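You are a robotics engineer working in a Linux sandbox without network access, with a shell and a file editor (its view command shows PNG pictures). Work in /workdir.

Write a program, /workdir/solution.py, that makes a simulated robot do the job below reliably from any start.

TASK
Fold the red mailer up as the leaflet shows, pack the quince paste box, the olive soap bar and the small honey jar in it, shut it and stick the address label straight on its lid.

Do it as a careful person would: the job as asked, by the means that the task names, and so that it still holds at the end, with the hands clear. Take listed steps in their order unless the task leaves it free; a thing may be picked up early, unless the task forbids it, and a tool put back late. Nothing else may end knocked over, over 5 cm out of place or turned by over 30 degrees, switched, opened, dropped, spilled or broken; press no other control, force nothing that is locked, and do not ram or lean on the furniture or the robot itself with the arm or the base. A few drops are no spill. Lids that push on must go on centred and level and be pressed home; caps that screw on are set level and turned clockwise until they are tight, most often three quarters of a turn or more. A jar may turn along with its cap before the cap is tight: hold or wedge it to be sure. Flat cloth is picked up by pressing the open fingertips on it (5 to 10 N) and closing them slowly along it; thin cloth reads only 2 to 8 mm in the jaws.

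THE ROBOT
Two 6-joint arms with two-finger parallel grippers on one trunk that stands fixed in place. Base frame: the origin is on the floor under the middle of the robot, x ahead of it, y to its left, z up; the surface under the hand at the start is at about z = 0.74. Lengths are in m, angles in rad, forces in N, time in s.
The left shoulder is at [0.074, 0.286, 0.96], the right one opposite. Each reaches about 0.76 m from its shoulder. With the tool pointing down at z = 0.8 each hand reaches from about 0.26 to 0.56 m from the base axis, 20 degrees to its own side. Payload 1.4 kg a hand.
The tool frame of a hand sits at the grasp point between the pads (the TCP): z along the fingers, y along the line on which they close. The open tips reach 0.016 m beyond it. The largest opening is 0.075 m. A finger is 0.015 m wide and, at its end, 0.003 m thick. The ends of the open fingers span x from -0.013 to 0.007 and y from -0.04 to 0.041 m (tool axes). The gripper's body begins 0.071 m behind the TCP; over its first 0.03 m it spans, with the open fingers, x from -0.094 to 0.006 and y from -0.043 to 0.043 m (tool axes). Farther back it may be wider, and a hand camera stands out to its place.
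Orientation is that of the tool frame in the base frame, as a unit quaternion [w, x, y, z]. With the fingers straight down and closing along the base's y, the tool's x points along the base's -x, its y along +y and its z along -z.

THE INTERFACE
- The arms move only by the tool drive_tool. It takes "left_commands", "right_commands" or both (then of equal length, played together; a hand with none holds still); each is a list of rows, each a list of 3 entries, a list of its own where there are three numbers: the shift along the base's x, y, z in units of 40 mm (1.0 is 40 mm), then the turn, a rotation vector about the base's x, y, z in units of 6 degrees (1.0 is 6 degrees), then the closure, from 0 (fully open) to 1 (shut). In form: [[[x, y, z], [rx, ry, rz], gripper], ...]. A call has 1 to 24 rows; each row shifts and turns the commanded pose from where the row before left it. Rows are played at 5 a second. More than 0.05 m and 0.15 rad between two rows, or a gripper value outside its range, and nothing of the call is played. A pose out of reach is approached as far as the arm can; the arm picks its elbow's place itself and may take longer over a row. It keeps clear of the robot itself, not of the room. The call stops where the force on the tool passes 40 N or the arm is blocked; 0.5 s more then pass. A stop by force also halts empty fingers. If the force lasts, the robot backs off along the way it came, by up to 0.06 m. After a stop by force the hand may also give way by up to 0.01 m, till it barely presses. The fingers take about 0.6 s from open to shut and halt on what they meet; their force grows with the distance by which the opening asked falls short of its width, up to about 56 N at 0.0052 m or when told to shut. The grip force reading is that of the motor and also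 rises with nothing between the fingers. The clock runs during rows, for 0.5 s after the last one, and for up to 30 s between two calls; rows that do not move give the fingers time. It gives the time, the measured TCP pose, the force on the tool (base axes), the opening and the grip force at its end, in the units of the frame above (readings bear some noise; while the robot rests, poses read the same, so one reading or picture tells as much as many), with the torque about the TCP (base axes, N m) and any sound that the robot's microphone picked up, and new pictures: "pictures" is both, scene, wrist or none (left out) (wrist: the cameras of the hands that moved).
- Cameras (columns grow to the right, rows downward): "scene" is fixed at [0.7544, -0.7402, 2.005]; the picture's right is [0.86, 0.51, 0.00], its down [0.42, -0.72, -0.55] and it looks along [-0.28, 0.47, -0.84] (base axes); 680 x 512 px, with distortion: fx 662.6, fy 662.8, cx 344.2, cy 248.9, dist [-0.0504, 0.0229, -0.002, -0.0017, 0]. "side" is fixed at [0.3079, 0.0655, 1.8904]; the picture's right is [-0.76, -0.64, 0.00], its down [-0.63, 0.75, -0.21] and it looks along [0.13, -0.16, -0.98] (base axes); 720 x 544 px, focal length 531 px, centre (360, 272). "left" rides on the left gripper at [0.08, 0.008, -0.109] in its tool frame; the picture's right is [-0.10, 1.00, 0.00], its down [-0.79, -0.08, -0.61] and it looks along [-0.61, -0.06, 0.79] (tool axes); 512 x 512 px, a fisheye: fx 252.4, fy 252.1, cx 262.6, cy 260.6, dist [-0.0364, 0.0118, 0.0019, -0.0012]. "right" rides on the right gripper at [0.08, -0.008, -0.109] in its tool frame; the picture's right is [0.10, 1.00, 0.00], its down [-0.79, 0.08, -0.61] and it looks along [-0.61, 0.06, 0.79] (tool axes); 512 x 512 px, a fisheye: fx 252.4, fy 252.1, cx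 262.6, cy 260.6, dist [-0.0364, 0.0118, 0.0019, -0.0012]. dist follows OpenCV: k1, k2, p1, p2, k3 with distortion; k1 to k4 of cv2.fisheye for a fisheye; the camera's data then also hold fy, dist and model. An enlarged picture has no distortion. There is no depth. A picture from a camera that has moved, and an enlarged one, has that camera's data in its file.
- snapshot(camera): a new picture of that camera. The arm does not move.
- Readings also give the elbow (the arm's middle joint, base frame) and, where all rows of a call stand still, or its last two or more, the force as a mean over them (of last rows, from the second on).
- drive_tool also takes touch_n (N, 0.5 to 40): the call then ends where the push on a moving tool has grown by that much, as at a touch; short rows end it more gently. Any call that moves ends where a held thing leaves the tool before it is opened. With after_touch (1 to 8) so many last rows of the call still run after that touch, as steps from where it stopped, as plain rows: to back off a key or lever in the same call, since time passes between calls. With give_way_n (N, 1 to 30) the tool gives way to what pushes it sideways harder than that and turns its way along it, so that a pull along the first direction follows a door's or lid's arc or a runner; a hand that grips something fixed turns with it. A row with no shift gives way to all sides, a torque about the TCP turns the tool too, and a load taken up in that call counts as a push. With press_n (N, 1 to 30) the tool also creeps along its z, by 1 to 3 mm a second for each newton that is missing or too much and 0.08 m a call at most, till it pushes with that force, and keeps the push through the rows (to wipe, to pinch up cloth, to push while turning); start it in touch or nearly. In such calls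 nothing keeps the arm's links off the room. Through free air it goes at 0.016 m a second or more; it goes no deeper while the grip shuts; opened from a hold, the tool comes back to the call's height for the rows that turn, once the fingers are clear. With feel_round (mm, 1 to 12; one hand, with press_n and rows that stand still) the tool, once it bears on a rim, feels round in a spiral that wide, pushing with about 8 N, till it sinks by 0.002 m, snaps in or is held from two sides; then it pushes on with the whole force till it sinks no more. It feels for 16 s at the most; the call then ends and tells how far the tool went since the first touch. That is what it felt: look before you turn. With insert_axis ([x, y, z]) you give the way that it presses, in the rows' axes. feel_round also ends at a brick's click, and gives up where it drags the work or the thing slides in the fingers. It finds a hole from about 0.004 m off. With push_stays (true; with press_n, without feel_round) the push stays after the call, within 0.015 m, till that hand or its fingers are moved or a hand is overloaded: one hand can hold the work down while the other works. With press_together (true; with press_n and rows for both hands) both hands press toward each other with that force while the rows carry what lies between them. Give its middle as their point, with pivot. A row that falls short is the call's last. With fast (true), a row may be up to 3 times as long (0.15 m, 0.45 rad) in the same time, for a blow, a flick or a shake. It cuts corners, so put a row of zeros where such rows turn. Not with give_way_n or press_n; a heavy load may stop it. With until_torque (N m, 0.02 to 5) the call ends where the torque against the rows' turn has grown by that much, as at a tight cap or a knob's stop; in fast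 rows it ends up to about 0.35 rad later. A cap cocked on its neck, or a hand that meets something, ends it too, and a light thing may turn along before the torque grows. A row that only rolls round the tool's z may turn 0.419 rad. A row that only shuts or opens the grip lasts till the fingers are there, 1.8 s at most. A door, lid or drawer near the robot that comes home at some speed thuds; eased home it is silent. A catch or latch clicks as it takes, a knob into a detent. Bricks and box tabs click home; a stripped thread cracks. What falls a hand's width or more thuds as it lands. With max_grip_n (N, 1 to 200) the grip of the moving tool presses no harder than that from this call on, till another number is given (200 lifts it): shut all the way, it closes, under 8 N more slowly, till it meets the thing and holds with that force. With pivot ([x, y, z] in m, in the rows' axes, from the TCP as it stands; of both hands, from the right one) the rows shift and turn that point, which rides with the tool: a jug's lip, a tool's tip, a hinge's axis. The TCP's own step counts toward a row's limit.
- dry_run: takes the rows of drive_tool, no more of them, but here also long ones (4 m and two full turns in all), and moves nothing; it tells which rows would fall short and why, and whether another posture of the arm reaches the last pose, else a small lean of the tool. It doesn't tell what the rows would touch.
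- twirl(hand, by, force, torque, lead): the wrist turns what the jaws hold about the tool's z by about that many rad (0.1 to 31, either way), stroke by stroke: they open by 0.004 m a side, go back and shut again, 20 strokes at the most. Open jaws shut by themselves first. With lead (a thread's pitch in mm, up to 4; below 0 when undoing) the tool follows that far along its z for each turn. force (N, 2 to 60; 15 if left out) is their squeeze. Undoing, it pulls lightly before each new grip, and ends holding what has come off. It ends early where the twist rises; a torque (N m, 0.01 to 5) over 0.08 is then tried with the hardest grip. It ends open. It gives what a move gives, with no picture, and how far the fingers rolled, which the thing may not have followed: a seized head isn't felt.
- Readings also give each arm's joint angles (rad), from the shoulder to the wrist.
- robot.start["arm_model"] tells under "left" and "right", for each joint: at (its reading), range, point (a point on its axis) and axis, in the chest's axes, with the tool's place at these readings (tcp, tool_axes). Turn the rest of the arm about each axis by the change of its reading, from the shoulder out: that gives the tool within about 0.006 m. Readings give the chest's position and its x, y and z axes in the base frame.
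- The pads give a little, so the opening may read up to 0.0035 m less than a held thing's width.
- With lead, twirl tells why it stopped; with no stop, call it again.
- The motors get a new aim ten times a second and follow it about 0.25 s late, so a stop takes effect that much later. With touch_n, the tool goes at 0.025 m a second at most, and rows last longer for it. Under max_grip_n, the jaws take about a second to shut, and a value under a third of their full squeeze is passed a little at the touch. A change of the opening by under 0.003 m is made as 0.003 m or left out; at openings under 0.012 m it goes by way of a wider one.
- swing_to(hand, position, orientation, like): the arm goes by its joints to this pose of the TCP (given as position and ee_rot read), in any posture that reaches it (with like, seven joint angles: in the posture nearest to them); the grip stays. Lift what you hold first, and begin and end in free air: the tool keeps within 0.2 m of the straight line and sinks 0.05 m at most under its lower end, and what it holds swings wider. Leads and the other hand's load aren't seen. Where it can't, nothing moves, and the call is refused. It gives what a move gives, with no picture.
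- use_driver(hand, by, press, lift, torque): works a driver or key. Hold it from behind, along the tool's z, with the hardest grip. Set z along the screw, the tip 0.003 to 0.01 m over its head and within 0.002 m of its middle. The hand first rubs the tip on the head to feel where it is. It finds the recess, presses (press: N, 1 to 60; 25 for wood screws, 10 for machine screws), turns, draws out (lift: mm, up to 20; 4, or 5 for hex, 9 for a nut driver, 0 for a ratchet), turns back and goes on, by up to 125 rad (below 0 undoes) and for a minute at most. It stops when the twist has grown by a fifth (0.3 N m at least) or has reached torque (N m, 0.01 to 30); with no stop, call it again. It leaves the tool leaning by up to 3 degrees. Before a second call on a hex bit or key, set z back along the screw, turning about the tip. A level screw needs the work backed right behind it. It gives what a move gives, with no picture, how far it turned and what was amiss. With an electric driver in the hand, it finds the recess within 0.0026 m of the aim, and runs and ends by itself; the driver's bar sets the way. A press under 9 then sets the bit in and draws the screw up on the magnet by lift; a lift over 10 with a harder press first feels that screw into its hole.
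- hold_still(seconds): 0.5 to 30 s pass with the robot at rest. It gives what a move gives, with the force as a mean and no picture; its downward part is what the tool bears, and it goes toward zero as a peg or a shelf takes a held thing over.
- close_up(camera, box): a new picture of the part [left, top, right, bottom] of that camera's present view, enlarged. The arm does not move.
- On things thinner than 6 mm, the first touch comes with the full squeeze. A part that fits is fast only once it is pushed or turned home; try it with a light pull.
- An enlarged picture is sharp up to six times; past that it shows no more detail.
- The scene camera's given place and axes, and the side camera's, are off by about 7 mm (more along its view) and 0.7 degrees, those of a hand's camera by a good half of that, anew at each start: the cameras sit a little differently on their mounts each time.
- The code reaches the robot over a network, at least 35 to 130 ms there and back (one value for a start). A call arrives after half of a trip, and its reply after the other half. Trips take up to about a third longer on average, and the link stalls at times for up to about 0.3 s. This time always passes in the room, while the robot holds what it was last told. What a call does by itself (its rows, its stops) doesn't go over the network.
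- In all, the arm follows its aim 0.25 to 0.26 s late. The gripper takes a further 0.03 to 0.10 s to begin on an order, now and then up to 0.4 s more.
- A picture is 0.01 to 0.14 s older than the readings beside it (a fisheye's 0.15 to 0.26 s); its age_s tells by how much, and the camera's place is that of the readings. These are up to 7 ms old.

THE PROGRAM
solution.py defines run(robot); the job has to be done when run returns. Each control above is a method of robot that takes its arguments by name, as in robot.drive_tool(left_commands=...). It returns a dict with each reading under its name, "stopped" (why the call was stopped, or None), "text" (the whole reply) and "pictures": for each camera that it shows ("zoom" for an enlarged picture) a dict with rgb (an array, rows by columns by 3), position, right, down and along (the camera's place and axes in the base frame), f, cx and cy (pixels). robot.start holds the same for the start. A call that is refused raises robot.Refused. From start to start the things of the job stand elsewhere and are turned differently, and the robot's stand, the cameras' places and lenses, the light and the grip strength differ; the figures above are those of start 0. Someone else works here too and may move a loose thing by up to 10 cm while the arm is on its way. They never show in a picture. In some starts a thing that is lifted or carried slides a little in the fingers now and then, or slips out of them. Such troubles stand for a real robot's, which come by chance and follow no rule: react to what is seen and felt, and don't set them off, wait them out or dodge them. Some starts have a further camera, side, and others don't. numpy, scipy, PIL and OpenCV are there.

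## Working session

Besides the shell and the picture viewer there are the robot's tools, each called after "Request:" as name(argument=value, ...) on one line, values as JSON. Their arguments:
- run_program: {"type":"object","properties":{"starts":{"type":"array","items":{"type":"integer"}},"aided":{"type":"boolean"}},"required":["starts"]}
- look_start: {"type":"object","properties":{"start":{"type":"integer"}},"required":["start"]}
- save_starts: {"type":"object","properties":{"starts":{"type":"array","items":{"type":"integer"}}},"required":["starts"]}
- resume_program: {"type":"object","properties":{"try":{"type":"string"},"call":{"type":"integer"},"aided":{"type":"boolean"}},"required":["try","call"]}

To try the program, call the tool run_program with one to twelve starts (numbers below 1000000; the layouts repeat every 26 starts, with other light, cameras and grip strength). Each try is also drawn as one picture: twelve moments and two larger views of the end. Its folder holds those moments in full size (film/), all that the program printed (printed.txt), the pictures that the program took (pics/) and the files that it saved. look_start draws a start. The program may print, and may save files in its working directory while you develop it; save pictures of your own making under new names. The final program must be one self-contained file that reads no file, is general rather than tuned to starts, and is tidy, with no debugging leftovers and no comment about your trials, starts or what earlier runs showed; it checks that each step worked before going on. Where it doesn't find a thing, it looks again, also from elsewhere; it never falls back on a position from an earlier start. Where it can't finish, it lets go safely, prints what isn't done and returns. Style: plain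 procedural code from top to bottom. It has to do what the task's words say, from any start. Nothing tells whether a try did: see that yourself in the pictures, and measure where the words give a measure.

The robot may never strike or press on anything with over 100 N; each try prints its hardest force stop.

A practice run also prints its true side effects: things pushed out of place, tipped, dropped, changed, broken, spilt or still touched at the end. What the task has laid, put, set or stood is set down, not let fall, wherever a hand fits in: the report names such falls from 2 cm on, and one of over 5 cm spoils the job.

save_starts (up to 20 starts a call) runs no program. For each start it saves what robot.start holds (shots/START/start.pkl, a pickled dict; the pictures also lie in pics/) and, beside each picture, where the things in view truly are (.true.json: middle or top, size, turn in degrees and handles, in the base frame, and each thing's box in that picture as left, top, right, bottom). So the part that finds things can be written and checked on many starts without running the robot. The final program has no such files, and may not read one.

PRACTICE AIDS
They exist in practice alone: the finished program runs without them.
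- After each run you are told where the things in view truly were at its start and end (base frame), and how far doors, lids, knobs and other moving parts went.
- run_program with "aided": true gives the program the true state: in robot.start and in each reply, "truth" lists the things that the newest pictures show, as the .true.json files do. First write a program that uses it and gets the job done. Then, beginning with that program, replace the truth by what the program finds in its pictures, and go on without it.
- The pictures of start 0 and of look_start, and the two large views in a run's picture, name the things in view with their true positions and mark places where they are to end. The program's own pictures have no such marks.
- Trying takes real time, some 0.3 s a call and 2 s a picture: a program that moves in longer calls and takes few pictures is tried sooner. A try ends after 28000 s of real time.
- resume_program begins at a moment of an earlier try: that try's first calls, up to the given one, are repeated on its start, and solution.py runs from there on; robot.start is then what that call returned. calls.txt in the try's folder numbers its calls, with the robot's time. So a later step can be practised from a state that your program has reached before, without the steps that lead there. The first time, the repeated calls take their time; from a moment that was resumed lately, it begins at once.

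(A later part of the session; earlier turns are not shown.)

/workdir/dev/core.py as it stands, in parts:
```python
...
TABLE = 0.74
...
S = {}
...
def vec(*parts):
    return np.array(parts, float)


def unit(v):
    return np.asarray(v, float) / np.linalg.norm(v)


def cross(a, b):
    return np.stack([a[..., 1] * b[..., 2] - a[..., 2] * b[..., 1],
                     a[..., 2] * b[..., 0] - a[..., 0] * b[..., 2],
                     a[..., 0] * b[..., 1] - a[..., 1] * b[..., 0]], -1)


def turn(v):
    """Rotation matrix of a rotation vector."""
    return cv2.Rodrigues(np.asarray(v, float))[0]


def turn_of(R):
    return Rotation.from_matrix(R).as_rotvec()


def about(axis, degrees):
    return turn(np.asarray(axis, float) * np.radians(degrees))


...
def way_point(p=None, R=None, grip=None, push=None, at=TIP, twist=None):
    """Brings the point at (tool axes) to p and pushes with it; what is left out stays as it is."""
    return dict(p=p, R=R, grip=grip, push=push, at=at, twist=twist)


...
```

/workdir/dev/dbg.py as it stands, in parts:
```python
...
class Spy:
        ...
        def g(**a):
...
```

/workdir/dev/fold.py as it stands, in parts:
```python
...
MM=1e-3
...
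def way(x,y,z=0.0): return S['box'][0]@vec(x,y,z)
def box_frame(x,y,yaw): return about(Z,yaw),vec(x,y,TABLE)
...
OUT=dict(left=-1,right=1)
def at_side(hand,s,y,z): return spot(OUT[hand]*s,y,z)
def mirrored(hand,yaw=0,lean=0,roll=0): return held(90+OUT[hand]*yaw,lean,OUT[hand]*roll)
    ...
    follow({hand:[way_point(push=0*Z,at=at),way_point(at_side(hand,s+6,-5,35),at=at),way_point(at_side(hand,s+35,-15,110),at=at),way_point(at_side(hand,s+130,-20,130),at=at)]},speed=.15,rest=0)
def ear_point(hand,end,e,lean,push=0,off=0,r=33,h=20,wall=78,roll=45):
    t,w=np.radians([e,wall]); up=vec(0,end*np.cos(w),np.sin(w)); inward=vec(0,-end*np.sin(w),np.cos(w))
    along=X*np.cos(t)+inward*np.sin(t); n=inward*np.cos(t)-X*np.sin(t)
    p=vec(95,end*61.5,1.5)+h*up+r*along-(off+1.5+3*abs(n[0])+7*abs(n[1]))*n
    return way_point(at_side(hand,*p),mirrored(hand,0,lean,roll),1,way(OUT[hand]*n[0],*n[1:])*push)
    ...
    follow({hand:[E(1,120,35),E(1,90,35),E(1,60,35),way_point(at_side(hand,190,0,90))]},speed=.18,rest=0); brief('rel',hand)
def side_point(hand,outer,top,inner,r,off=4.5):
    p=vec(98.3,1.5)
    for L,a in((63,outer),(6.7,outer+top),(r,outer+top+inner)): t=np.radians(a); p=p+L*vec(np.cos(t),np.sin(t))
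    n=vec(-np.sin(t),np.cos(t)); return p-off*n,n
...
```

```bash
cd /workdir; cat dev/exp_walls.py; echo ------; cat dev/exp_walls2.py; echo ------; cat dev/exp_carry.py; echo ------; cat solution.py; echo -----; cat dev/vis.py; echo ----; cat dev/t7.py; echo ---; cat dev/lay.py
```

```text
import sys
sys.path.insert(0,'/workdir/dev')
from fold import *
@main
def run(robot):
    setup6(robot); true_box()
    stow(*HANDS); place_blank(.40,-.05,0)
    ck('a')
    lift_edge('right',spot(-30,-61.5),way(0,-1),.063,held(0,22),top=40); true_box()
    travel('right',spot(0,-200,120),held(0,0,45),1)
    lift_edge('left',spot(0,244.3),way(0,1),.0557,held(0)); true_box()
    ck('b')
    press_on('right',0,-35,held(0,0,45),z=5); sb('hold','right')
    h,u=spot(0,61.5),way(0,1)
    P=lambda r,a,roll,m=0: arc(h,u,r,a,held(0,0,-roll),m)
    follow({'left':[way_point(spot(0,320,60),held(0,0,-45),1),P(255,0,45),P(220,0,45)]},speed=.12); sb('under','left')
    follow({'left':[P(215,10,50),P(200,25,55,.1),P(170,45,60,.15)]},speed=.12); sb('45','left')
    follow({'left':[P(130,65,60,.2),P(100,85,50,.25)]},speed=.12); sb('85','left')
    follow({'left':[P(90,100,42,.25),P(90,115,35,.3),P(90,135,20,.3)]},speed=.12,pictures='scene'); sb('135','left','right')
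    S['robot'].hold_still(seconds=5)
    follow({'left':[P(90,115,35),P(90,90,45),P(90,60,60),P(120,40,60)]},speed=.15,pictures='scene'); sb('rel','left')
    let_go('right',.1); true_box()
    ck('c')
------
import sys
sys.path.insert(0,'/workdir/dev')
from fold import *
def lid_chain(B,lid,tk,d,roll,m=0):
    p=vec(61.5,1.5)
    for L,a in((63,B),(119.7,B+lid),(55.7-d,B+lid+tk)): t=np.radians(a); p=p+L*vec(np.cos(t),np.sin(t))
    n=vec(-np.sin(t),np.cos(t)); p=p-4.5*n
    return way_point(spot(0,p[0],max(p[1],4)),held(0,0,-roll),1,way(0,*n)*m)
@main
def run(robot):
    begin(robot,'/workdir/runs/027_start6/ck_b.pkl'); true_box()
    press_on('right',0,-35,held(0,0,40),z=5)
    h,u=spot(0,61.5),way(0,1)
    P=lambda r,a,roll,m=0: arc(h,u,r,a,held(0,0,-roll),m)
    follow({'left':[way_point(spot(0,315,50),held(0,0,-45),1),P(250,3,45)]},speed=.15,rest=0)
    follow({'left':[P(248,0,45),P(230,0,45)]},speed=.05,rest=0); brief(0,'left')
    follow({'left':[lid_chain(*x) for x in[(5,5,20,14,52,.5),(15,13,22,28,60,1),(35,28,20,28,60,1.5),(55,43,20,28,60,2),(68,53,20,28,55,2)]]},speed=.12,rest=0); brief('s1','left')
    follow({'left':[lid_chain(*x) for x in[(55,43,20,28,60),(35,28,20,28,65),(20,15,18,28,65)]]+[P(130,16,65)]},speed=.2,rest=0); brief('back','left')
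    follow({'left':[P(52,18,65)]},speed=.1,rest=0); brief('in','left')
    follow({'left':[P(52,40,65,.15),P(52,65,60,.25),P(52,90,50,.35)]},speed=.1,rest=0); brief('90','left')
    follow({'left':[P(52,110,42,.5),P(52,130,35,.7),P(52,152,30,.9)]},speed=.1,rest=0); brief('152','left')
    S['robot'].hold_still(seconds=5)
    follow({'left':[P(52,115,40),P(52,90,50),P(52,60,60),P(100,40,60)]},speed=.15,rest=0); brief('rel','left')
    let_go('right',.03); true_box()
    travel('right',spot(-25,-140,50),held(0,0,45),1)
    ck('c')
    follow({'left':route('left',spot(-190,120,160),held(0,25,-10),1)+[way_point(spot(-190,10,120)),way_point(spot(-40,10,100))]},speed=.2,rest=0); brief('in','left')
    press_on('left',-40,22,held(0,25,-10),at=corner(25)); brief('hold','left')
    h,u=spot(-25,-61.5),way(0,-1)
    P=lambda r,a,roll,m=0: arc(h,u,r,a,held(0,0,roll),m)
    follow({'right':[way_point(spot(-25,-140,50),held(0,0,45),1),P(75,10,45)]},speed=.15,rest=0)
    follow({'right':[P(73,0,45),P(54,0,45)]},speed=.05,rest=0); brief('under','right')
    follow({'right':[P(53,20,50,.1),P(52,40,55,.15),P(52,65,55,.25),P(52,90,55,.3)]},speed=.1); brief('90','right')
    follow({'right':[P(52,110,55,.4),P(52,130,55,.45),P(52,150,50,.5)]},speed=.1); brief('150','right')
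    S['robot'].hold_still(seconds=5)
    follow({'right':[P(52,120,50),P(52,90,50),P(60,60,45),P(100,60,45)]},speed=.15,rest=0); brief('rel','right')
    let_go('left',.1); true_box(); sb('end')
    ck('d')
------
import sys
sys.path.insert(0,'/workdir/dev')
from fold import *
@main
def run(robot):
    begin(robot,'/workdir/runs/032_start6/ck_d.pkl'); true_box()
    stow('right')
    R=held(0,15)
    travel('left',spot(0,-61.5,100),R,closure(40)); follow({'left':[way_point(spot(0,-61.5,33))]},speed=.1); settle('left')
    move('left',grip=1,max_grip_n=15,rest=3); brief('pinch','left')
    start=box_pose(); d=vec(.43,.03,-90)-start; path=[]
    for t in np.linspace(0,1,10)[1:]:
        S['box']=box_frame(*(start+t*d)); path.append(way_point(spot(0,-61.5,33),held(0,15)))
    follow({'left':path},speed=.15); settle('left'); brief('turned','left')
    move('left',grip=closure(30),max_grip_n=200); move('left',spot(0,-70,120)); true_box(); brief('off','left')
    stow('left')
    for hand in HANDS:
        lift_edge(hand,at_side(hand,168,-5,0),way(OUT[hand],0),.0603,mirrored(hand,0,30)); true_box()
        travel(hand,at_side(hand,200,-20,120),mirrored(hand,0,20,30),1)
    ck('e')
    hand='left'; hold_base('right'); brief('hold','right')
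    E=lambda *a,**k: ear_point(hand,*a,**k)
    travel(hand,at_side(hand,170,-110,80),mirrored(hand,0,0,45),1)
    follow({hand:[E(-1,-30,0,off=22),E(-1,0,0,off=14),E(-1,30,0,push=1,off=10),E(-1,60,0,push=1.5),E(-1,90,0,push=2)]},speed=.12,rest=0); brief('ear90',hand)
    follow({hand:[E(-1,115,0,push=2.5),E(-1,145,0,push=3)]},speed=.12); brief('ear145',hand)
    follow({hand:[E(-1,115,0),E(-1,90,0),E(-1,60,0),way_point(at_side(hand,190,0,70))]},speed=.15,rest=0); brief('rel',hand)
    follow({hand:[way_point(at_side(hand,190,115,70)),E(1,-35,0,off=22),E(1,0,0),E(1,30,10,push=1),E(1,60,25,push=1.5),E(1,90,35,push=2)]},speed=.12,rest=0); brief('ear90',hand)
    follow({hand:[E(1,115,35,push=2.5),E(1,145,35,push=3)]},speed=.12); brief('ear145',hand)
    follow({hand:[E(1,115,35),E(1,90,35),E(1,60,35),way_point(at_side(hand,190,0,70))]},speed=.15,rest=0,pictures='scene'); brief('rel',hand)
    ck('f')
------
import sys
sys.path.insert(0,'/workdir/dev')
from fold import *
@main
def run(robot):
    begin(robot,'/workdir/runs/034_start6/ck_e.pkl'); true_box()
    hold_base('right'); true_box(); fold_ears('left'); leave_base('right')
    hold_base('left',press=16); true_box(); fold_ears('right')
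    ck('f')
    hand='right'; print(mirrored(hand)[:,1]@way(OUT[hand],0))
    F=lambda *a,**k: fork(hand,*a,**k)
    follow({hand:[F(250,50,0,15,45),F(243,12,0,15,45)]},speed=.15,rest=0)
    follow({hand:[F(241,4,0,15,45),F(220,4,0,15,45)]},speed=.05,rest=0); brief('under',hand)
    for o,t,i,r,roll,m in[(8,4,16,48,50,.5),(25,10,18,42,55,1),(45,15,22,42,55,1.5),(60,20,28,42,50,2)]:
        p,n=side_point(hand,o,t,i,r); follow({hand:[F(*p,0,25,roll,n*m)]},speed=.12,rest=0); brief((o,t,i),hand)
    for s,z,w,roll in[(86,95,55,45),(54,76,55,33),(57,46,46,15),(73,27,28,0)]:
        follow({hand:[F(s,z,w,30,roll)]},speed=.1); brief((s,z,w),hand)
    follow({hand:[F(90,25,9,30,0)]},speed=.05,rest=3,pictures='both'); brief('pinch',hand)
    ck('g')
-----
import numpy as np, cv2
from kin import *
from scipy.ndimage import map_coordinates
HALF=[(0,300),(62,300),(69.7,298.5),(76.1,294.1),(80.5,287.7),(82,280),(82,244.3),(87.5,244.3),(87.5,237),(140.3,218.2),(140.3,177.5),(130,160.3),(116,142.7),(103,132.2),(96,128.8),(87.5,127),(87.5,124.6),(95.3,124.6),(95.3,122),(127.6,119.7),(151.5,106.5),(151.5,70),(147.5,66),(147.5,62.4),(161.5,62.4),(161.5,58.4),(228.3,55),(228.3,-55),(161.5,-58.4),(161.5,-62.4),(147.5,-62.4),(147.5,-66),(151.5,-70),(151.5,-106.5),(127.6,-119.7),(95.3,-122),(95.3,-124.4),(12,-124.4),(0,-124.4)]
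OUT=np.array(HALF+[(-x,y) for x,y in HALF[-2:0:-1]])/1000
def samples(step=0.006):
    P=[];N=[]
    for a,b in zip(OUT,np.roll(OUT,-1,0)):
        L=np.linalg.norm(b-a)
        if L<0.012 : continue
        t=(b-a)/L
        for s in np.linspace(0.004,L-0.004,max(1,int(L/step))):
            P.append(a+s*t); N.append([-t[1],t[0]])
    return np.array(P),np.array(N)
def camR(c):
    u,_,v=np.linalg.svd(np.array([c['right'],c['down'],c['along']]).T); return u@v
def proj(c,X):
    """X in camera axes"""
    x,y,z=X[...,0],X[...,1],X[...,2]; k=c.get('dist'); fy=c.get('fy',c['f'])
    if c.get('model')=='fisheye':
        r=np.hypot(x,y)+1e-12; t=np.arctan2(r,z); t2=t*t
        s=t*(1+t2*(k[0]+t2*(k[1]+t2*(k[2]+t2*k[3]))))/r; a,b=x*s,y*s
    else:
        z=np.maximum(z,1e-3); a,b=x/z,y/z
        if k is not None:
            r2=np.minimum(a*a+b*b,1.5); s=1+r2*(k[0]+r2*(k[1]+r2*k[4]))
            a,b=a*s+2*k[2]*a*b+k[3]*(r2+2*a*a),b*s+k[2]*(r2+2*b*b)+2*k[3]*a*b
    return np.stack([c['f']*a+c['cx'],fy*b+c['cy']],-1)
def redness(rgb):
    f=cv2.GaussianBlur(rgb.astype('f4'),(0,0),0.6)
    return (f[...,0]-2*f[...,1]+f[...,2])/(f.sum(-1)+30),f.sum(-1)/3
def fit_flat(c,Rc,pc,Rm,pm,ranges=(25,15,8,4,3,3),dbg=None):
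    """camera pose (Rc,pc) refined so that the blank at (Rm,pm) fits"""
    red,lum=redness(c['rgb']); P,N=samples(); P3=np.c_[P,np.full(len(P),0.0015)]@Rm.T+pm; N3=np.c_[N,np.zeros(len(P))]@Rm.T
    H,W=red.shape
    for rg in ranges:
        X=(P3-pc)@Rc; u=proj(c,X); T3=np.cross(N3,Rm[:,2]); t=proj(c,(P3+T3*1e-3-pc)@Rc)-u
        n=np.c_[t[:,1],-t[:,0]]; n/=np.linalg.norm(n,axis=1)[:,None]; n*=np.sign(((proj(c,(P3+N3*1e-3-pc)@Rc)-u)*n).sum(1))[:,None]
        s=np.arange(-rg-3,rg+3.01,0.5); S=u[:,None]+s[None,:,None]*n[:,None]
        pr=map_coordinates(red,[S[...,1],S[...,0]],order=1,mode='nearest'); pl=map_coordinates(lum,[S[...,1],S[...,0]],order=1,mode='nearest')
        g=pr[:,4:-8]-pr[:,8:-4]; g=g*(pl[:,12:]>0.62*pl[:,:-12]); k=g.argmax(1); i=np.arange(len(P)); k=np.clip(k,1,g.shape[1]-2)
        a,b_,d=g[i,k-1],g[i,k],g[i,k+1]; off=s[k+6]+0.5*np.clip(0.5*(a-d)/np.minimum(a-2*b_+d,-1e-6),-1,1)
        ok=(b_>0.04)&(u[:,0]>rg)&(u[:,0]<W-rg)&(u[:,1]>rg)&(u[:,1]<H-rg)&(pr[i,k]>0.17)
        tgt=u+off[:,None]*n
        for it in range(4):
            X=(P3-pc)@Rc; u=proj(c,X); r=((tgt-u)*n).sum(1); Jm=np.zeros((len(P),6))
            for j in range(6):
                e=np.zeros(3); e[j%3]=1e-5
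                X2=(P3-pc-e)@Rc if j<3 else (P3-pc)@(rotv(e)@Rc)
                Jm[:,j]=((proj(c,X2)-u)*n).sum(1)/1e-5
            sc=max(0.5,rg/6); w=ok/(1+(r/sc)**2)
            A=Jm.T@(Jm*w[:,None])/sc**2+np.diag([1/.02**2]*3+[1/.1**2]*3); dx=np.linalg.solve(A,Jm.T@(w*r)/sc**2)
            pc=pc+dx[:3]; Rc=rotv(dx[3:])@Rc
    if dbg is not None:
        im=cv2.resize(c['rgb'][:,:,::-1],None,fx=2,fy=2)
        for a,o,rr in zip(u,ok,r): cv2.circle(im,(int(a[0]*2+1),int(a[1]*2+1)),1,(0,255,0) if o and abs(rr)<1 else (255,0,0),-1)
        cv2.imwrite(dbg,im)
    return Rc,pc,int((ok&(abs(r)<1)).sum()),float(np.median(np.abs(r[ok]))),np.linalg.inv(A)
----
import pickle,sys; sys.path.insert(0,'dev')
from dbg import *
O=pickle.load(open('dev/cal6.pkl','rb')); st6=pickle.load(open('shots/6/start.pkl','rb')); E={}
for h in HANDS:
    arm=new_arm(st6,h); o=[x for x in O if x['h']==h]
    for x in o:
        import kin; x['way']=-np.tanh((x['q']-kin.Arm(st6,h).ik(x['cmd'][0],x['cmd'][1],x['q'])[0])/0.005)
    def res(v):
        out=[]
        for x in o:
            p0,R0=chain(arm,x['q'])[:2]; p,R=true_chain(arm,x['q'],x['way'],v)[:2]
            Rc=R@turn(v[15:18])@R0.T@x['Rc0']; pc=p+R@(R0.T@(x['pc0']-p0)+v[12:15]); e=np.r_[pc-x['pc'],turn_of(Rc@x['Rc'].T)]
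            out.append(np.r_[(e[:3]+np.cross(e[3:],p-pc))/0.001,e[3:]/0.003])
        return np.r_[np.ravel(out),v/np.array([.01,.01,.01,.05,.05,.05]+[.02]*3+[.01]*3+[.004]*3+[.007]*3)]
    r=least_squares(res,np.zeros(18)); print(r.cost,r.x*1000); E[h]=r.x
pickle.dump(E,open('dev/err6.pkl','wb'))
---
import json,glob,sys,pickle; sys.path.insert(0,'dev')
import numpy as np, cv2
from vis import OUT,proj,camR
def truth(n):
    T={}
    for f in glob.glob(f'shots/{n}/pics/*.true.json'):
        for t in json.load(open(f))['things']: T[t['name']]=t
    return T
if __name__=='__main__':
  ims=[]
  for n in range(20):
    s=pickle.load(open(f'shots/{n}/start.pkl','rb')); T=truth(n)
    c=s['pictures']['side']; K=0.004
    ys,xs=np.meshgrid(np.arange(.66,-.66,-K),np.arange(.95,0.05,-K))
    P=np.stack([xs,ys,0*xs+.74],-1); u=proj(c,(P-c['position'])@camR(c)).astype('f4')
    im=cv2.remap(c['rgb'][:,:,::-1],u[...,0],u[...,1],1)
    px=lambda p:np.stack([(.66-p[...,1])/K,(.95-p[...,0])/K],-1).round().astype(np.int32)
    def rect(t,sz=None,off=(0,0),col=(255,255,0)):
        a=np.radians(t['yaw']); R=np.array([[np.cos(a),-np.sin(a)],[np.sin(a),np.cos(a)]]); sz=sz or t['size'][:2]
        q=(np.array([[1,1],[1,-1],[-1,-1],[-1,1]])*np.array(sz)/2+off)@R.T+t['centre'][:2]; cv2.polylines(im,[px(q)],True,col,1)
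    for k in('quince paste box','olive soap bar','small honey jar','address label'):
        if k in T: rect(T[k])
    if 'address label' in T: rect(T['address label'],(.12,.118),(0,.04),(0,255,0))
    m=T['red mailer']; a=np.radians(m['yaw']); R=np.array([[np.cos(a),-np.sin(a)],[np.sin(a),np.cos(a)]]); cv2.polylines(im,[px(OUT@R.T+m['centre'][:2])],True,(0,255,255),1)
    for x in(.2,.4,.6,.8):
        for y in(-.4,-.2,0,.2,.4): cv2.circle(im,tuple(map(int,px(np.array([x,y])))),1,(255,0,0),-1)
    cv2.putText(im,str(n),(3,14),0,.5,(255,255,255),2); ims.append(im)
  cv2.imwrite('pics/lay.png',np.vstack([np.hstack(ims[i:i+5]) for i in range(0,20,5)]))
```

View /workdir/start0/pics/000_scene.png

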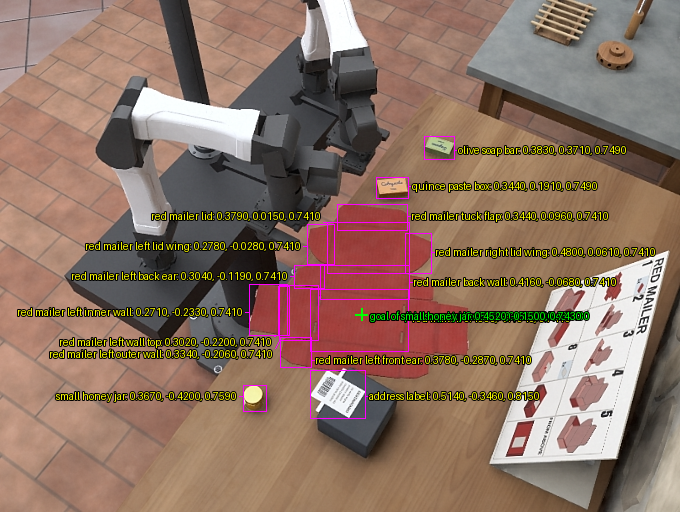

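```bash
cd /workdir; ls runs; ls runs/034_start6 runs/034_start6/film runs/036_start6 runs/036_start6/film; ls pics
```

```text
002_start0
003_start0
004_start6
005_start6
006_start6
007_start6
008_start6
009_start6
010_start6
011_start6
012_start6
013_start6
014_start6
015_start6
016_start6
017_start6
018_start6
019_start6
020_start6
021_start6
022_start6
023_start6
024_start6
025_start6
026_start6
027_start6
028_start6
029_start6
030_start6
031_start6
032_start6
033_start6
034_start6
035_start6
036_start6
runs/034_start6:
calls.txt
ck_e.pkl
ck_f.pkl
film
film.png
log.pkl
pics
printed.txt
solution.py

runs/034_start6/film:
00_173s.png
01_183s.png
02_193s.png
03_193s.png
04_204s.png
05_215s.png
06_228s.png
07_243s.png
08_256s.png
09_256s.png
10_258s.png
11_258s.png

runs/036_start6:
calls.txt
ck_f.pkl
ck_g.pkl
film
film.png
log.pkl
pics
printed.txt
solution.py

runs/036_start6/film:
00_236s.png
01_236s.png
02_250s.png
03_250s.png
04_264s.png
05_264s.png
06_278s.png
07_278s.png
08_293s.png
09_293s.png
10_293s.png
11_293s.png
f10.png
f11.png
f12.png
f13.png
f14.png
f15.png
f16.png
f17.png
f18.png
f19.png
f21.png
f22.png
f23.png
f24.png
f25.png
f26.png
f27.png
f28.png
f29.png
f30.png
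f31.png
f32.png
f33.png
f34.png
f35.png
f36.png
f4.png
f5.png
f6.png
f7.png
f8.png
f9.png
lay.png
m.png
m2.png
ov0.png
ov12.png
ov16.png
ov4.png
ov8.png
rect.png
s6.png
```

```bash
cd /workdir; ls runs/036_start6/pics runs/034_start6/pics; cat runs/036_start6/printed.txt | head -40; cat dev/kin.py; cat dev/mont.py; python3 - <<'E'
import cv2
im=cv2.imread('runs/034_start6/film/07_243s.png'); print(im.shape)
E
```

```text
runs/034_start6/pics:
161_scene.json
161_scene.png

runs/036_start6/pics:
181_right.json
181_right.png
181_scene.json
181_scene.png
front [-94 -43  26] e [-24   0   1] w0 F=117 B=79 lf=14 rf=-12 rb=-20 LO=-6 LT=4 LI=16 RO=2 RT=1 box[448, 21, 744] y-97 t1
back [-69  47  25] e [0 3 0] w0 F=84 B=79 lf=-1 rf=-12 lb=-20 rb=-20 LT=1 LI=16 RO=1 box[448, 21, 741] y-98 t0
rel [-192    9   93] e [-2  9  2] w0 F=84 B=79 lf=-1 rf=-12 rb=-20 LT=1 LI=16 RO=1 RT=1 box[448, 21, 741] y-98 t0
front [ 68 -46  26] e [-1 -2  0] w0 F=72 B=79 lf=-1 rf=158 lb=-20 LT=1 RO=1 RT=1 RI=12 box[451, 21, 741] y-98 t0
back [69 51 30] e [0 7 4] w0 F=72 B=79 lf=-1 rf=83 rb=-10 RO=1 RT=1 lid=-7 box[452, 21, 741] y-97 t0
rel [189   7  97] e [-1  7  6] w0 F=72 B=79 lf=-1 rf=83 lb=-19 LT=1 RO=1 RT=1 RI=12 box[452, 21, 741] y-97 t0
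== ck f call 129 t=278.4 real=47
-1.0
under [224   2   3] e [ 3 -3 -2] w0 F=72 B=79 lf=-1 rf=83 lb=-19 LT=1 RT=1 RI=13 box[452, 21, 741] y-97 t0
(8, 4, 16) [218   1  27] e [ 4 -3 -5] w0 F=72 B=79 lf=-1 rf=83 lb=-19 LT=1 RO=6 RT=4 RI=20 box[452, 21, 741] y-97 t0
(25, 10, 18) [196   5  60] e [ 4  0 -5] w0 F=72 B=79 lf=-1 rf=83 lb=-19 rb=-14 RO=17 RT=11 RI=29 box[452, 21, 741] y-97 t0
(45, 15, 22) [156   7  97] e [-3  2  2] w0 F=72 B=79 lf=-1 rf=83 rb=-18 RO=45 RT=11 RI=29 box[452, 21, 741] y-97 t0
(60, 20, 28) [121   4 111] e [-4  0  4] w0 F=72 B=76 lf=-1 rf=83 rb=-22 RO=65 RT=10 RI=28 box[452, 21, 741] y-97 t0
(86, 95, 55) [111   2  86] e [ 3 -2  7] w54 F=72 B=76 lf=-1 rf=83 rb=-21 RO=67 RT=-1 RI=14 box[452, 21, 741] y-97 t0
(54, 76, 55) [82 24 88] e [ 3 19 22] w54 F=72 B=68 lf=-1 rf=85 rb=-12 RO=79 RT=2 RI=14 box[464, 28, 742] y-90 t0
(57, 46, 46) [60 24 82] e [-19  19  37] w46 F=71 B=61 lf=-1 rf=116 rb=-9 LT=1 RO=98 RT=2 RI=14 box[466, 28, 741] y-89 t0
(73, 27, 28) [61 24 74] e [-25  19  42] w27 F=69 B=60 lf=-1 rf=142 rb=-8 LT=1 RO=104 RT=-2 RI=8 box[466, 28, 741] y-89 t0
pinch [74 20 66] e [-19  16  36] w9 F=67 B=59 lf=-1 rf=130 rb=-8 LT=1 RO=101 RT=-5 RI=-5 box[466, 28, 742] y-89 t0
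== ck g call 140 t=292.8 real=72
import numpy as np
from scipy.spatial.transform import Rotation as Rot
def rotv(v): return Rot.from_rotvec(v).as_matrix()
def quat2R(q): return Rot.from_quat([q[1],q[2],q[3],q[0]]).as_matrix()
def R2quat(R):
    q=Rot.from_matrix(R).as_quat(); return [float(q[3]),float(q[0]),float(q[1]),float(q[2])]
def rod(a,t):
    K=np.array([[0,-a[2],a[1]],[a[2],0,-a[0]],[-a[1],a[0],0]])
    return np.eye(3)+np.sin(t)*K+(1-np.cos(t))*K@K
J=[0,1,3,4,5,6]
class Arm:
    def __init__(s,start,h):
        m=start['arm_model'][h]; c=np.array(start['chest position'])
        s.at=np.array(m['at'])[J]; s.lo,s.hi=np.array(m['range'])[J].T
        s.pt=np.array(m['point'])[J]+c; s.ax=np.array(m['axis'])[J]; s.ax/=np.linalg.norm(s.ax,axis=1)[:,None]
        s.tcp=np.array(m['tcp'])+c; u,_,v=np.linalg.svd(np.array(m['tool_axes']).T); s.R=u@v
    def fk(s,q):
        R=np.eye(3); t=np.zeros(3); P=[];A=[]
        for i in range(6):
            P.append(R@s.pt[i]+t); A.append(R@s.ax[i])
            r=rod(s.ax[i],q[i]-s.at[i]); t=t+R@(s.pt[i]-r@s.pt[i]); R=R@r
        return R@s.tcp+t,R@s.R,np.array(P),np.array(A)
    def ik(s,p,R,q0=None,it=60):
        q=(s.at if q0 is None else q0).copy()
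        for k in range(it):
            pp,RR,P,A=s.fk(q)
            e=np.r_[p-pp,0.2*Rot.from_matrix(R@RR.T).as_rotvec()]
            if np.linalg.norm(e)<2e-4: break
            Jm=np.vstack([np.cross(A,pp-P).T,0.2*A.T])
            dq=Jm.T@np.linalg.solve(Jm@Jm.T+1e-4*np.eye(6),e)
            q=np.clip(q+dq*min(1,0.4/np.abs(dq).max()),s.lo,s.hi)
        return q,np.linalg.norm(e)
import sys,cv2,numpy as np
# usage: mont.py out cols width files...
out,cols,w=sys.argv[1],int(sys.argv[2]),int(sys.argv[3]); ims=[]
for f in sys.argv[4:]:
    im=cv2.imread(f); im=cv2.resize(im,(w,int(im.shape[0]*w/im.shape[1])),interpolation=cv2.INTER_AREA)
    cv2.putText(im,f.split('/')[-1][:-4],(3,14),0,0.5,(0,255,255),1); ims.append(im)
H=max(i.shape[0] for i in ims); ims=[np.pad(i,((0,H-i.shape[0]),(0,0),(0,0))) for i in ims]
while len(ims)%cols: ims.append(ims[0]*0)
cv2.imwrite(out,np.vstack([np.hstack(ims[i:i+cols]) for i in range(0,len(ims),cols)]))
(400, 640, 3)
```

View /workdir/runs/036_start6/film.png

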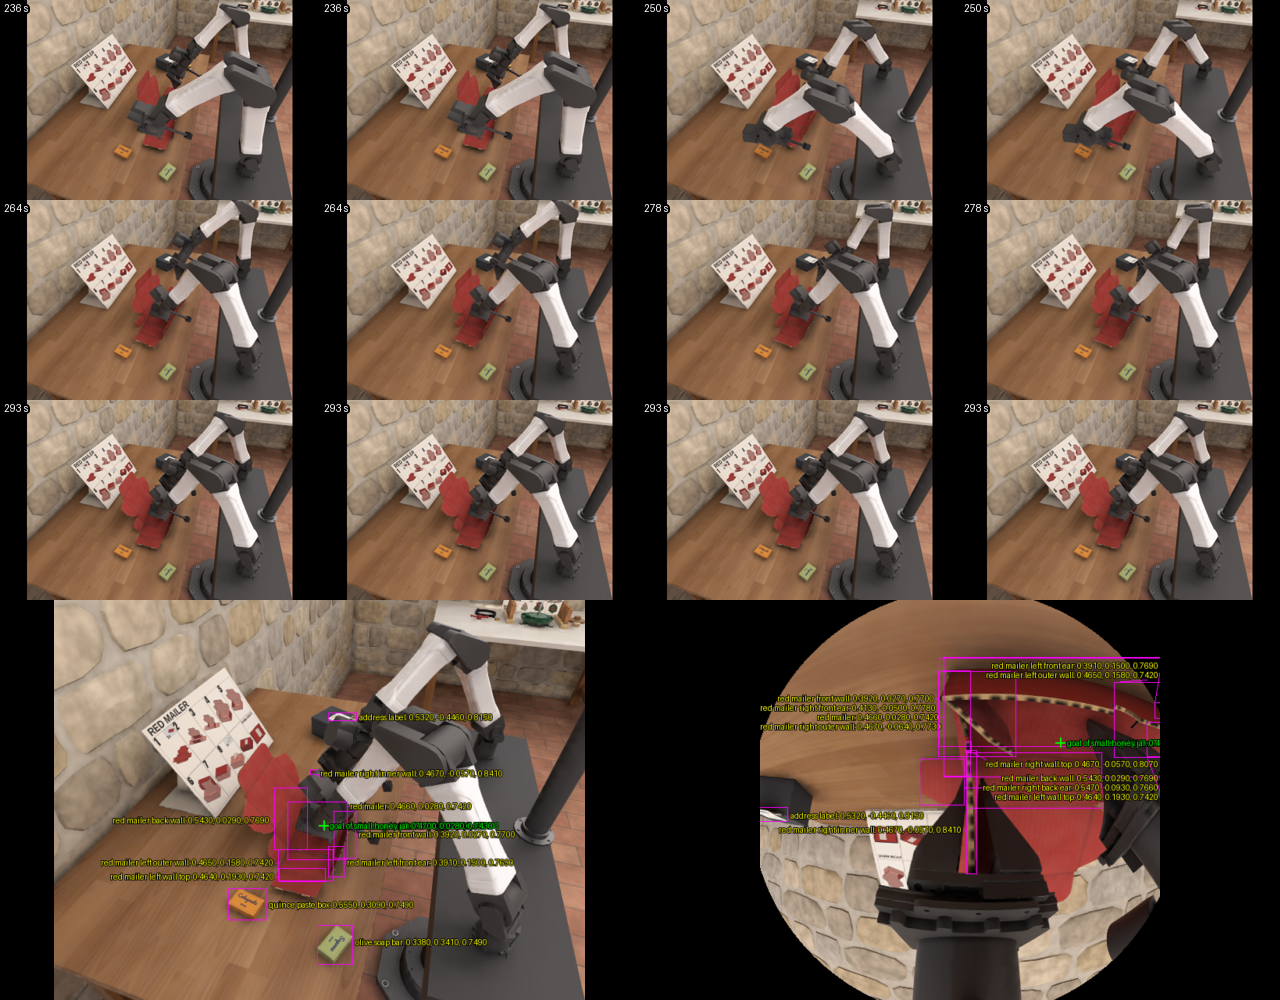

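```bash
cd /workdir; cat > dev/geom.py <<'E'
"""offline: hand cloud against box panels (box frame, mm)"""
import numpy as np, cv2
from core import *
from scipy.spatial import ConvexHull
def mir(p): return [(-x,y) for x,y in p]
EAR=[(95,66),(147.5,66),(151.5,70),(151.5,106.5),(127.6,119.7),(95,122)]
WING=[(87,127),(96,128.8),(116,142.7),(130,160.3),(140.3,177.5),(140.3,218.2),(87,237)]
# name: parent, hinge point, outward dir, polygon (flat coords)
PAN={'base':(None,None,None,[(-98.3,-61.5),(98.3,-61.5),(98.3,61.5),(-98.3,61.5)]),
 'F':('base',(0,-61.5),(0,-1),[(-95,-61.5),(95,-61.5),(95,-124.4),(-95,-124.4)]),
 'B':('base',(0,61.5),(0,1),[(-95,61.5),(95,61.5),(95,124.6),(-95,124.6)]),
 'lid':('B',(0,124.6),(0,1),[(-87.5,124.6),(87.5,124.6),(87.5,244.3),(-87.5,244.3)]),
 'tk':('lid',(0,244.3),(0,1),[(-82,244.3),(82,244.3),(82,280),(76,294),(62,300),(-62,300),(-76,294),(-82,280)])}
for s,a,A in((1,'r','R'),(-1,'l','L')):
    m=lambda P,e=1:[(s*x,e*y) for x,y in P]
    PAN[a+'f']=('F',(s*95,0),(s,0),m(EAR,-1)); PAN[a+'b']=('B',(s*95,0),(s,0),m(EAR)); PAN[a+'w']=('lid',(s*87,0),(s,0),m(WING))
    PAN[A+'O']=('base',(s*98.3,0),(s,0),m([(98.3,-62.4),(161.3,-62.4),(161.3,62.4),(98.3,62.4)]))
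    PAN[A+'T']=(A+'O',(s*161.3,0),(s,0),m([(161.3,-58.4),(168,-58.4),(168,58.4),(161.3,58.4)]))
    PAN[A+'I']=(A+'T',(s*168,0),(s,0),m([(168,-58.4),(228.3,-55),(231.5,-43),(231.5,43),(228.3,55),(168,58.4)]))
def frames(ang):
    T={'base':(np.eye(3),np.zeros(3))}
    for k,(par,h,u,_) in PAN.items():
        if par:
            R0,t0=T[par]; r=about(np.cross([*u,0],Z),ang.get(k,0)); h=vec(*h,1.5); T[k]=R0@r,t0+R0@(h-r@h)
    return T
def hull_cloud(V,step=2.0):
    V=np.array(V,float); H=ConvexHull(V); P=[]
    for a,b,c in V[H.simplices]:
        n=int(max(np.linalg.norm(a-b),np.linalg.norm(a-c),np.linalg.norm(b-c))/step)+1
        i,j=np.mgrid[:n+1,:n+1].reshape(2,-1); k=i+j<=n; P.append(a+np.outer(i[k]/n,b-a)+np.outer(j[k]/n,c-a))
    P=np.vstack(P); return P[np.unique((P/step*1.5).round().astype(int),axis=0,return_index=True)[1]]
SEC=[(14,-9,6,3),(8,-9,6,4.5),(-40,-60,6,15),(-55,-97,6,20),(-71,-100,6,22)]
sec=lambda z,a,b,t:[(x,y,z) for x in(a,b) for y in(0,t)]
FING=np.vstack([hull_cloud(sec(*SEC[i])+sec(*SEC[i+1]),1.5 if i<2 else 3) for i in range(4)])
BODY=np.vstack([hull_cloud([(x,y,z) for x in(-94,6) for y in(-43,43) for z in(-71,-101)],4),hull_cloud([(x,y,z) for x in(-75,-13) for y in(-31,31) for z in(-101,-190)],6),
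   hull_cloud([(x,y,z) for x in(62,100) for y in(-22,22) for z in(-100,-140)],5),hull_cloud([(x,y,z) for x in(-13,80) for y in(-8,8) for z in(-140,-150)],6)])
def cloud(w=0): return np.vstack([FING+[0,w/2,0],FING*[1,-1,1]-[0,w/2,0],BODY])
def pdist(P,k,T):
    R,t=T[k]; q=(P-t)@R; poly=np.array(PAN[k][3],float); c=poly.mean(0); d=np.full(len(q),-1e9)
    for a,b in zip(poly,np.roll(poly,-1,0)):
        n=unit([b[1]-a[1],a[0]-b[0]]); n=n*np.sign(n@(a-c)); d=np.maximum(d,(q[:,:2]-a)@n)
    e=abs(q[:,2]-1.5)-1.5
    return np.where((d<0)&(e<0),np.maximum(d,e),np.hypot(np.maximum(d,0),np.maximum(e,0))),q
def placed(wp,w=None):
    """way point (base frame = box frame at identity) -> cloud in mm"""
    w=75*(1-wp['grip']) if w is None else w; C=cloud(w); return (C-wp['at']*1000)@wp['R'].T+(wp['p']-[0,0,TABLE])*1000,C
def near(wp,ang,lim=8,skip=()):
    P,C=placed(wp); T=frames(ang); out=[]
    for k in PAN:
        if k in skip: continue
        d,q=pdist(P,k,T); i=d.argmin()
        if d[i]<lim: out.append(f'{k}:{d[i]:.0f}@{C[i].round().astype(int).tolist()}'.replace(' ',''))
    if P[:,2].min()<lim: out.append(f'table:{P[:,2].min():.0f}')
    return ' '.join(out)
def between(a,b,t):
    R=turn(t*turn_of(b['R']@a['R'].T))@a['R']; pa=a['p']+a['R']@(b['at']-a['at'])
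    return dict(p=pa+t*(b['p']-pa),R=R,at=b['at'],grip=a['grip']+t*(b['grip']-a['grip']))
def draw(items,out,views=((0,0),(90,0),(0,90)),K=1.3,c=(60,20,70),size=330):
    rows=[]
    for wps,ang in items:
        T=frames(ang); row=[]
        for az,el in views:
            V=about(X,el)@about(Z,-az); im=np.full((size,size,3),255,np.uint8)
            px=lambda P:((((P-c)@V.T)[:,[0,2]]*[K,-K])+size/2).round().astype(np.int32)
            for wp in wps:
                P,_=placed(wp); u=px(P); u=u[(u>=0).all(1)&(u<size).all(1)]; im[u[:,1],u[:,0]]=(150,150,150)
            for k in PAN:
                R,t=T[k]; cv2.polylines(im,[px(np.c_[PAN[k][3],np.full(len(PAN[k][3]),1.5)]@R.T+t)],True,(0,0,220),1,cv2.LINE_AA)
            row.append(np.pad(im,((1,1),(1,1),(0,0))))
        rows.append(np.vstack(row))
    cv2.imwrite(out,np.hstack(rows))
E
cat > dev/g1.py <<'E'
import sys; sys.path.insert(0,'/workdir/dev')
from fold import *
from geom import *
S['box']=box_frame(0,0,0)
hand='right'
def sim(path,key,ang,n=4):
    ang=dict(ang); a=ang[key]
    for i,(p,q) in enumerate(zip(path,path[1:])):
        for t in np.arange(1,n+1)/n:
            wp=between(p,q,t); P,C=placed(wp); P=P[C[:,2]>-72]
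            for _ in range(60):
                d,loc=pdist(P,key,frames(ang))
                if d.min()>0.3: break
                ang[key]+=1.5
        print(i+1,f'{key}={ang[key]:.0f}',near(wp,ang))
A=dict(F=80,B=79,lid=-6,tk=14,rf=-12,rb=-20,RI=13,LI=13)
E=lambda *a,**k: ear_point(hand,*a,**k)
w=lambda *p:way_point(at_side(hand,*p),mirrored(hand,0,0,45),1)
sim([w(190,115,70),E(1,-30,0,off=12),E(1,0,0),E(1,30,10),E(1,60,25,.5),E(1,90,35,1),E(1,120,35,1),E(1,155,35,1)],'rb',A)
sim([w(170,-110,80),E(-1,-30,0,off=22),E(-1,0,0,off=10),E(-1,30,0,off=5),E(-1,60,0,.5),E(-1,90,0,1),E(-1,120,0,1),E(-1,155,0,1)],'rf',A)
draw([([E(1,e,l)],{**A,'rb':e}) for e,l in((0,0),(60,25),(90,35),(155,35))],'pics/g.png')
E
python3 dev/g1.py
```

```text
1 rb=-20 rb:1@[6,-5,-30] rw:8@[6,43,-71]
2 rb=8 rb:1@[6,11,-20]
3 rb=32 rb:1@[6,4,8]
4 rb=62 rb:0@[6,3,14]
5 rb=94 rb:0@[6,3,14]
6 rb=115 rf:4@[62,-22,-100] rb:1@[6,3,14]
7 rb=151 F:7@[68,7,-100] rf:-1@[62,-18,-107] rb:1@[-9,3,14] rw:5@[-97,11,-55]
1 rf=26 rf:0@[-56,14,-36]
2 rf=28 rf:1@[-41,11,-22]
3 rf=38 rf:1@[-28,8,-9]
4 rf=60 rf:1@[-9,3,14]
5 rf=90 rf:1@[-9,3,14]
6 rf=122 rf:1@[6,3,14]
7 rf=158 rf:0@[6,3,14]
```

View /workdir/pics/g.png

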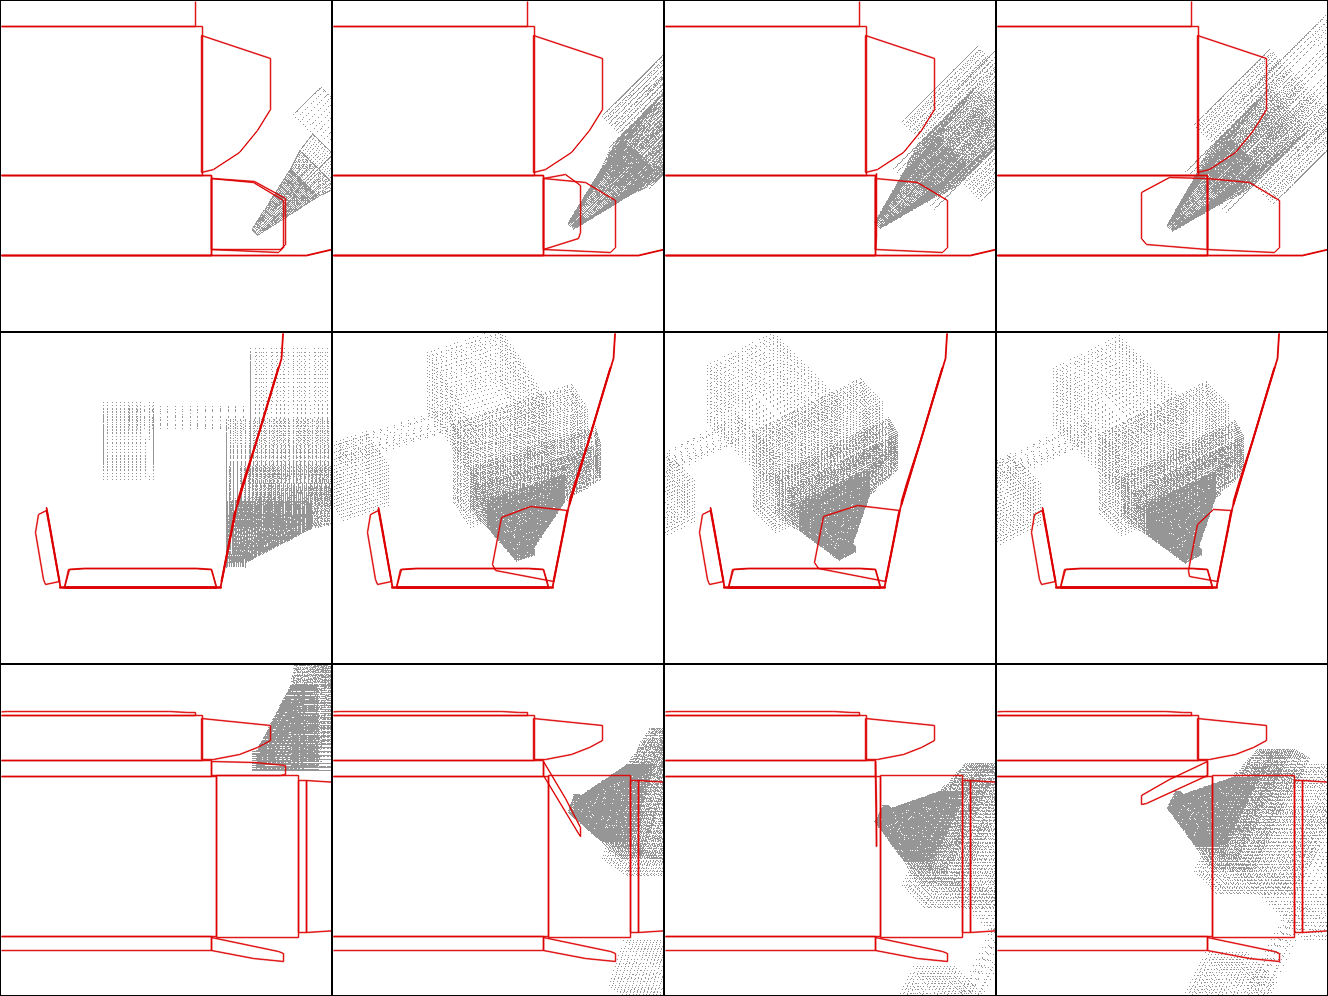

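```bash
cd /workdir; python3 - <<'E'
import re
s=open('dev/fold.py').read()
a=s.index('def ear_point'); b=s.index('def side_point')
s=s[:a]+'''def ear_point(hand,end,e,yaw,roll,push=0,off=0,r=36,h=24,wall=80):
    t,w=np.radians([e,wall]); up=vec(0,end*np.cos(w),np.sin(w)); inward=vec(0,-end*np.sin(w),np.cos(w))
    along=X*np.cos(t)+inward*np.sin(t); n=inward*np.cos(t)-X*np.sin(t)
    p=vec(95,end*61.5,1.5)+h*up+r*along-(off+6)*n
    return way_point(at_side(hand,*p),mirrored(hand,yaw,0,roll),1,way(OUT[hand]*n[0],*n[1:])*push)
def ear_paths(hand,top=152):
    E=lambda *a,**k: ear_point(hand,*a,**k)
    W=lambda s,y,z,yaw,roll: way_point(at_side(hand,s,y,z),mirrored(hand,yaw,0,roll),1,0*Z)
    front=[W(140,-125,95,-45,45),W(130,-122,28,-45,45),E(-1,-10,-45,45),E(-1,25,-40,45,.3),E(-1,60,-25,45,.5),E(-1,90,-10,42,1),E(-1,120,5,35,1),E(-1,top,10,28,1)]
    over=[E(-1,120,5,35),E(-1,90,0,42,off=8),W(140,-10,50,0,45),W(190,0,70,0,50),W(190,120,70,10,50)]
    back=[W(135,120,28,10,50),E(1,-10,10,50),E(1,25,5,50,.3),E(1,60,-10,48,.5),E(1,90,-25,45,1),E(1,120,-40,42,1),E(1,top,-50,40,1)]
    out=[E(1,120,-40,42),E(1,90,-25,45,off=8),W(140,5,55,-20,45),W(200,0,90,0,45)]
    return front,over,back,out
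'''+s[b:]
open('dev/fold.py','w').write(s)
E
cat > dev/g1.py <<'E'
import sys; sys.path.insert(0,'/workdir/dev')
from fold import *
from geom import *
S['box']=box_frame(0,0,0)
hand='right'
def sim(path,key,ang,n=4,d=0*Z,show=True):
    ang=dict(ang); log=[]
    path=[{**w,'p':w['p']+d*MM} for w in path]
    for i,(p,q) in enumerate(zip(path,path[1:])):
        for t in np.arange(1,n+1)/n:
            wp=between(p,q,t); P,C=placed(wp); P=P[C[:,2]>-72]
            for _ in range(60):
                dd,loc=pdist(P,key,frames(ang))
                if dd.min()>0.3: break
                ang[key]+=1.5
        log.append(round(ang[key]))
        if show: print(i+1,f'{key}={ang[key]:.0f}',near(wp,ang,15))
    return log
A=dict(F=80,B=79,lid=-6,tk=14,rf=-20,rb=-25,RI=13,LI=13)
front,over,back,out=ear_paths(hand)
sim(front,'rf',A)
print('over'); [print(near(between(p,q,t),{**A,'rf':85},15)) for p,q in zip(over[1:],over[2:]+back[:1]) for t in (.5,1)]
sim(back,'rb',{**A,'rf':85})
print('out'); [print(near(between(p,q,t),{**A,'rf':85,'rb':85},15)) for p,q in zip(out[1:],out[2:]) for t in (.5,1)]
for d in np.vstack([np.eye(3),-np.eye(3)])*7: print(d,sim(front,'rf',A,d=d,show=False),sim(back,'rb',A,d=d,show=False))
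E
python3 dev/g1.py
```

```text
1 rf=-20 
2 rf=2 rf:1@[-24,8,-6]
3 rf=26 rf:0@[-9,3,14]
4 rf=60 rf:1@[-9,3,14]
5 rf=90 rf:1@[6,3,14]
6 rf=122 rf:0@[6,3,14] rw:11@[-100,-7,-71]
7 rf=158 F:13@[6,3,14] rf:1@[6,3,14]
over








1 rb=0 rb:1@[6,9,-13]
2 rb=32 rb:1@[6,3,14]
3 rb=65 rb:1@[6,3,14]
4 rb=92 rb:1@[6,3,14]
5 rb=119 rb:1@[6,3,14]
6 rb=150 rf:14@[6,-18,-49] rb:1@[-9,3,14] rw:9@[-88,43,-71]
out




[7. 0. 0.] [-20, 0, 24, 52, 78, 110, 152] [0, 28, 56, 83, 112, 142]
[0. 7. 0.] [-20, 10, 36, 62, 90, 116, 148] [-7, 23, 60, 92, 125, 162]
[0. 0. 7.] [-20, 2, 28, 60, 90, 122, 157] [2, 34, 65, 92, 119, 148]
[-7. -0. -0.] [-20, 6, 32, 68, 103, 133, 163] [0, 38, 74, 101, 126, 156]
[-0. -7. -0.] [-20, -4, 19, 54, 90, 132, 170] [10, 40, 68, 92, 116, 140]
[-0. -0. -7.] [-20, 1, 25, 58, 90, 124, 160] [-1, 30, 64, 92, 120, 152]
```

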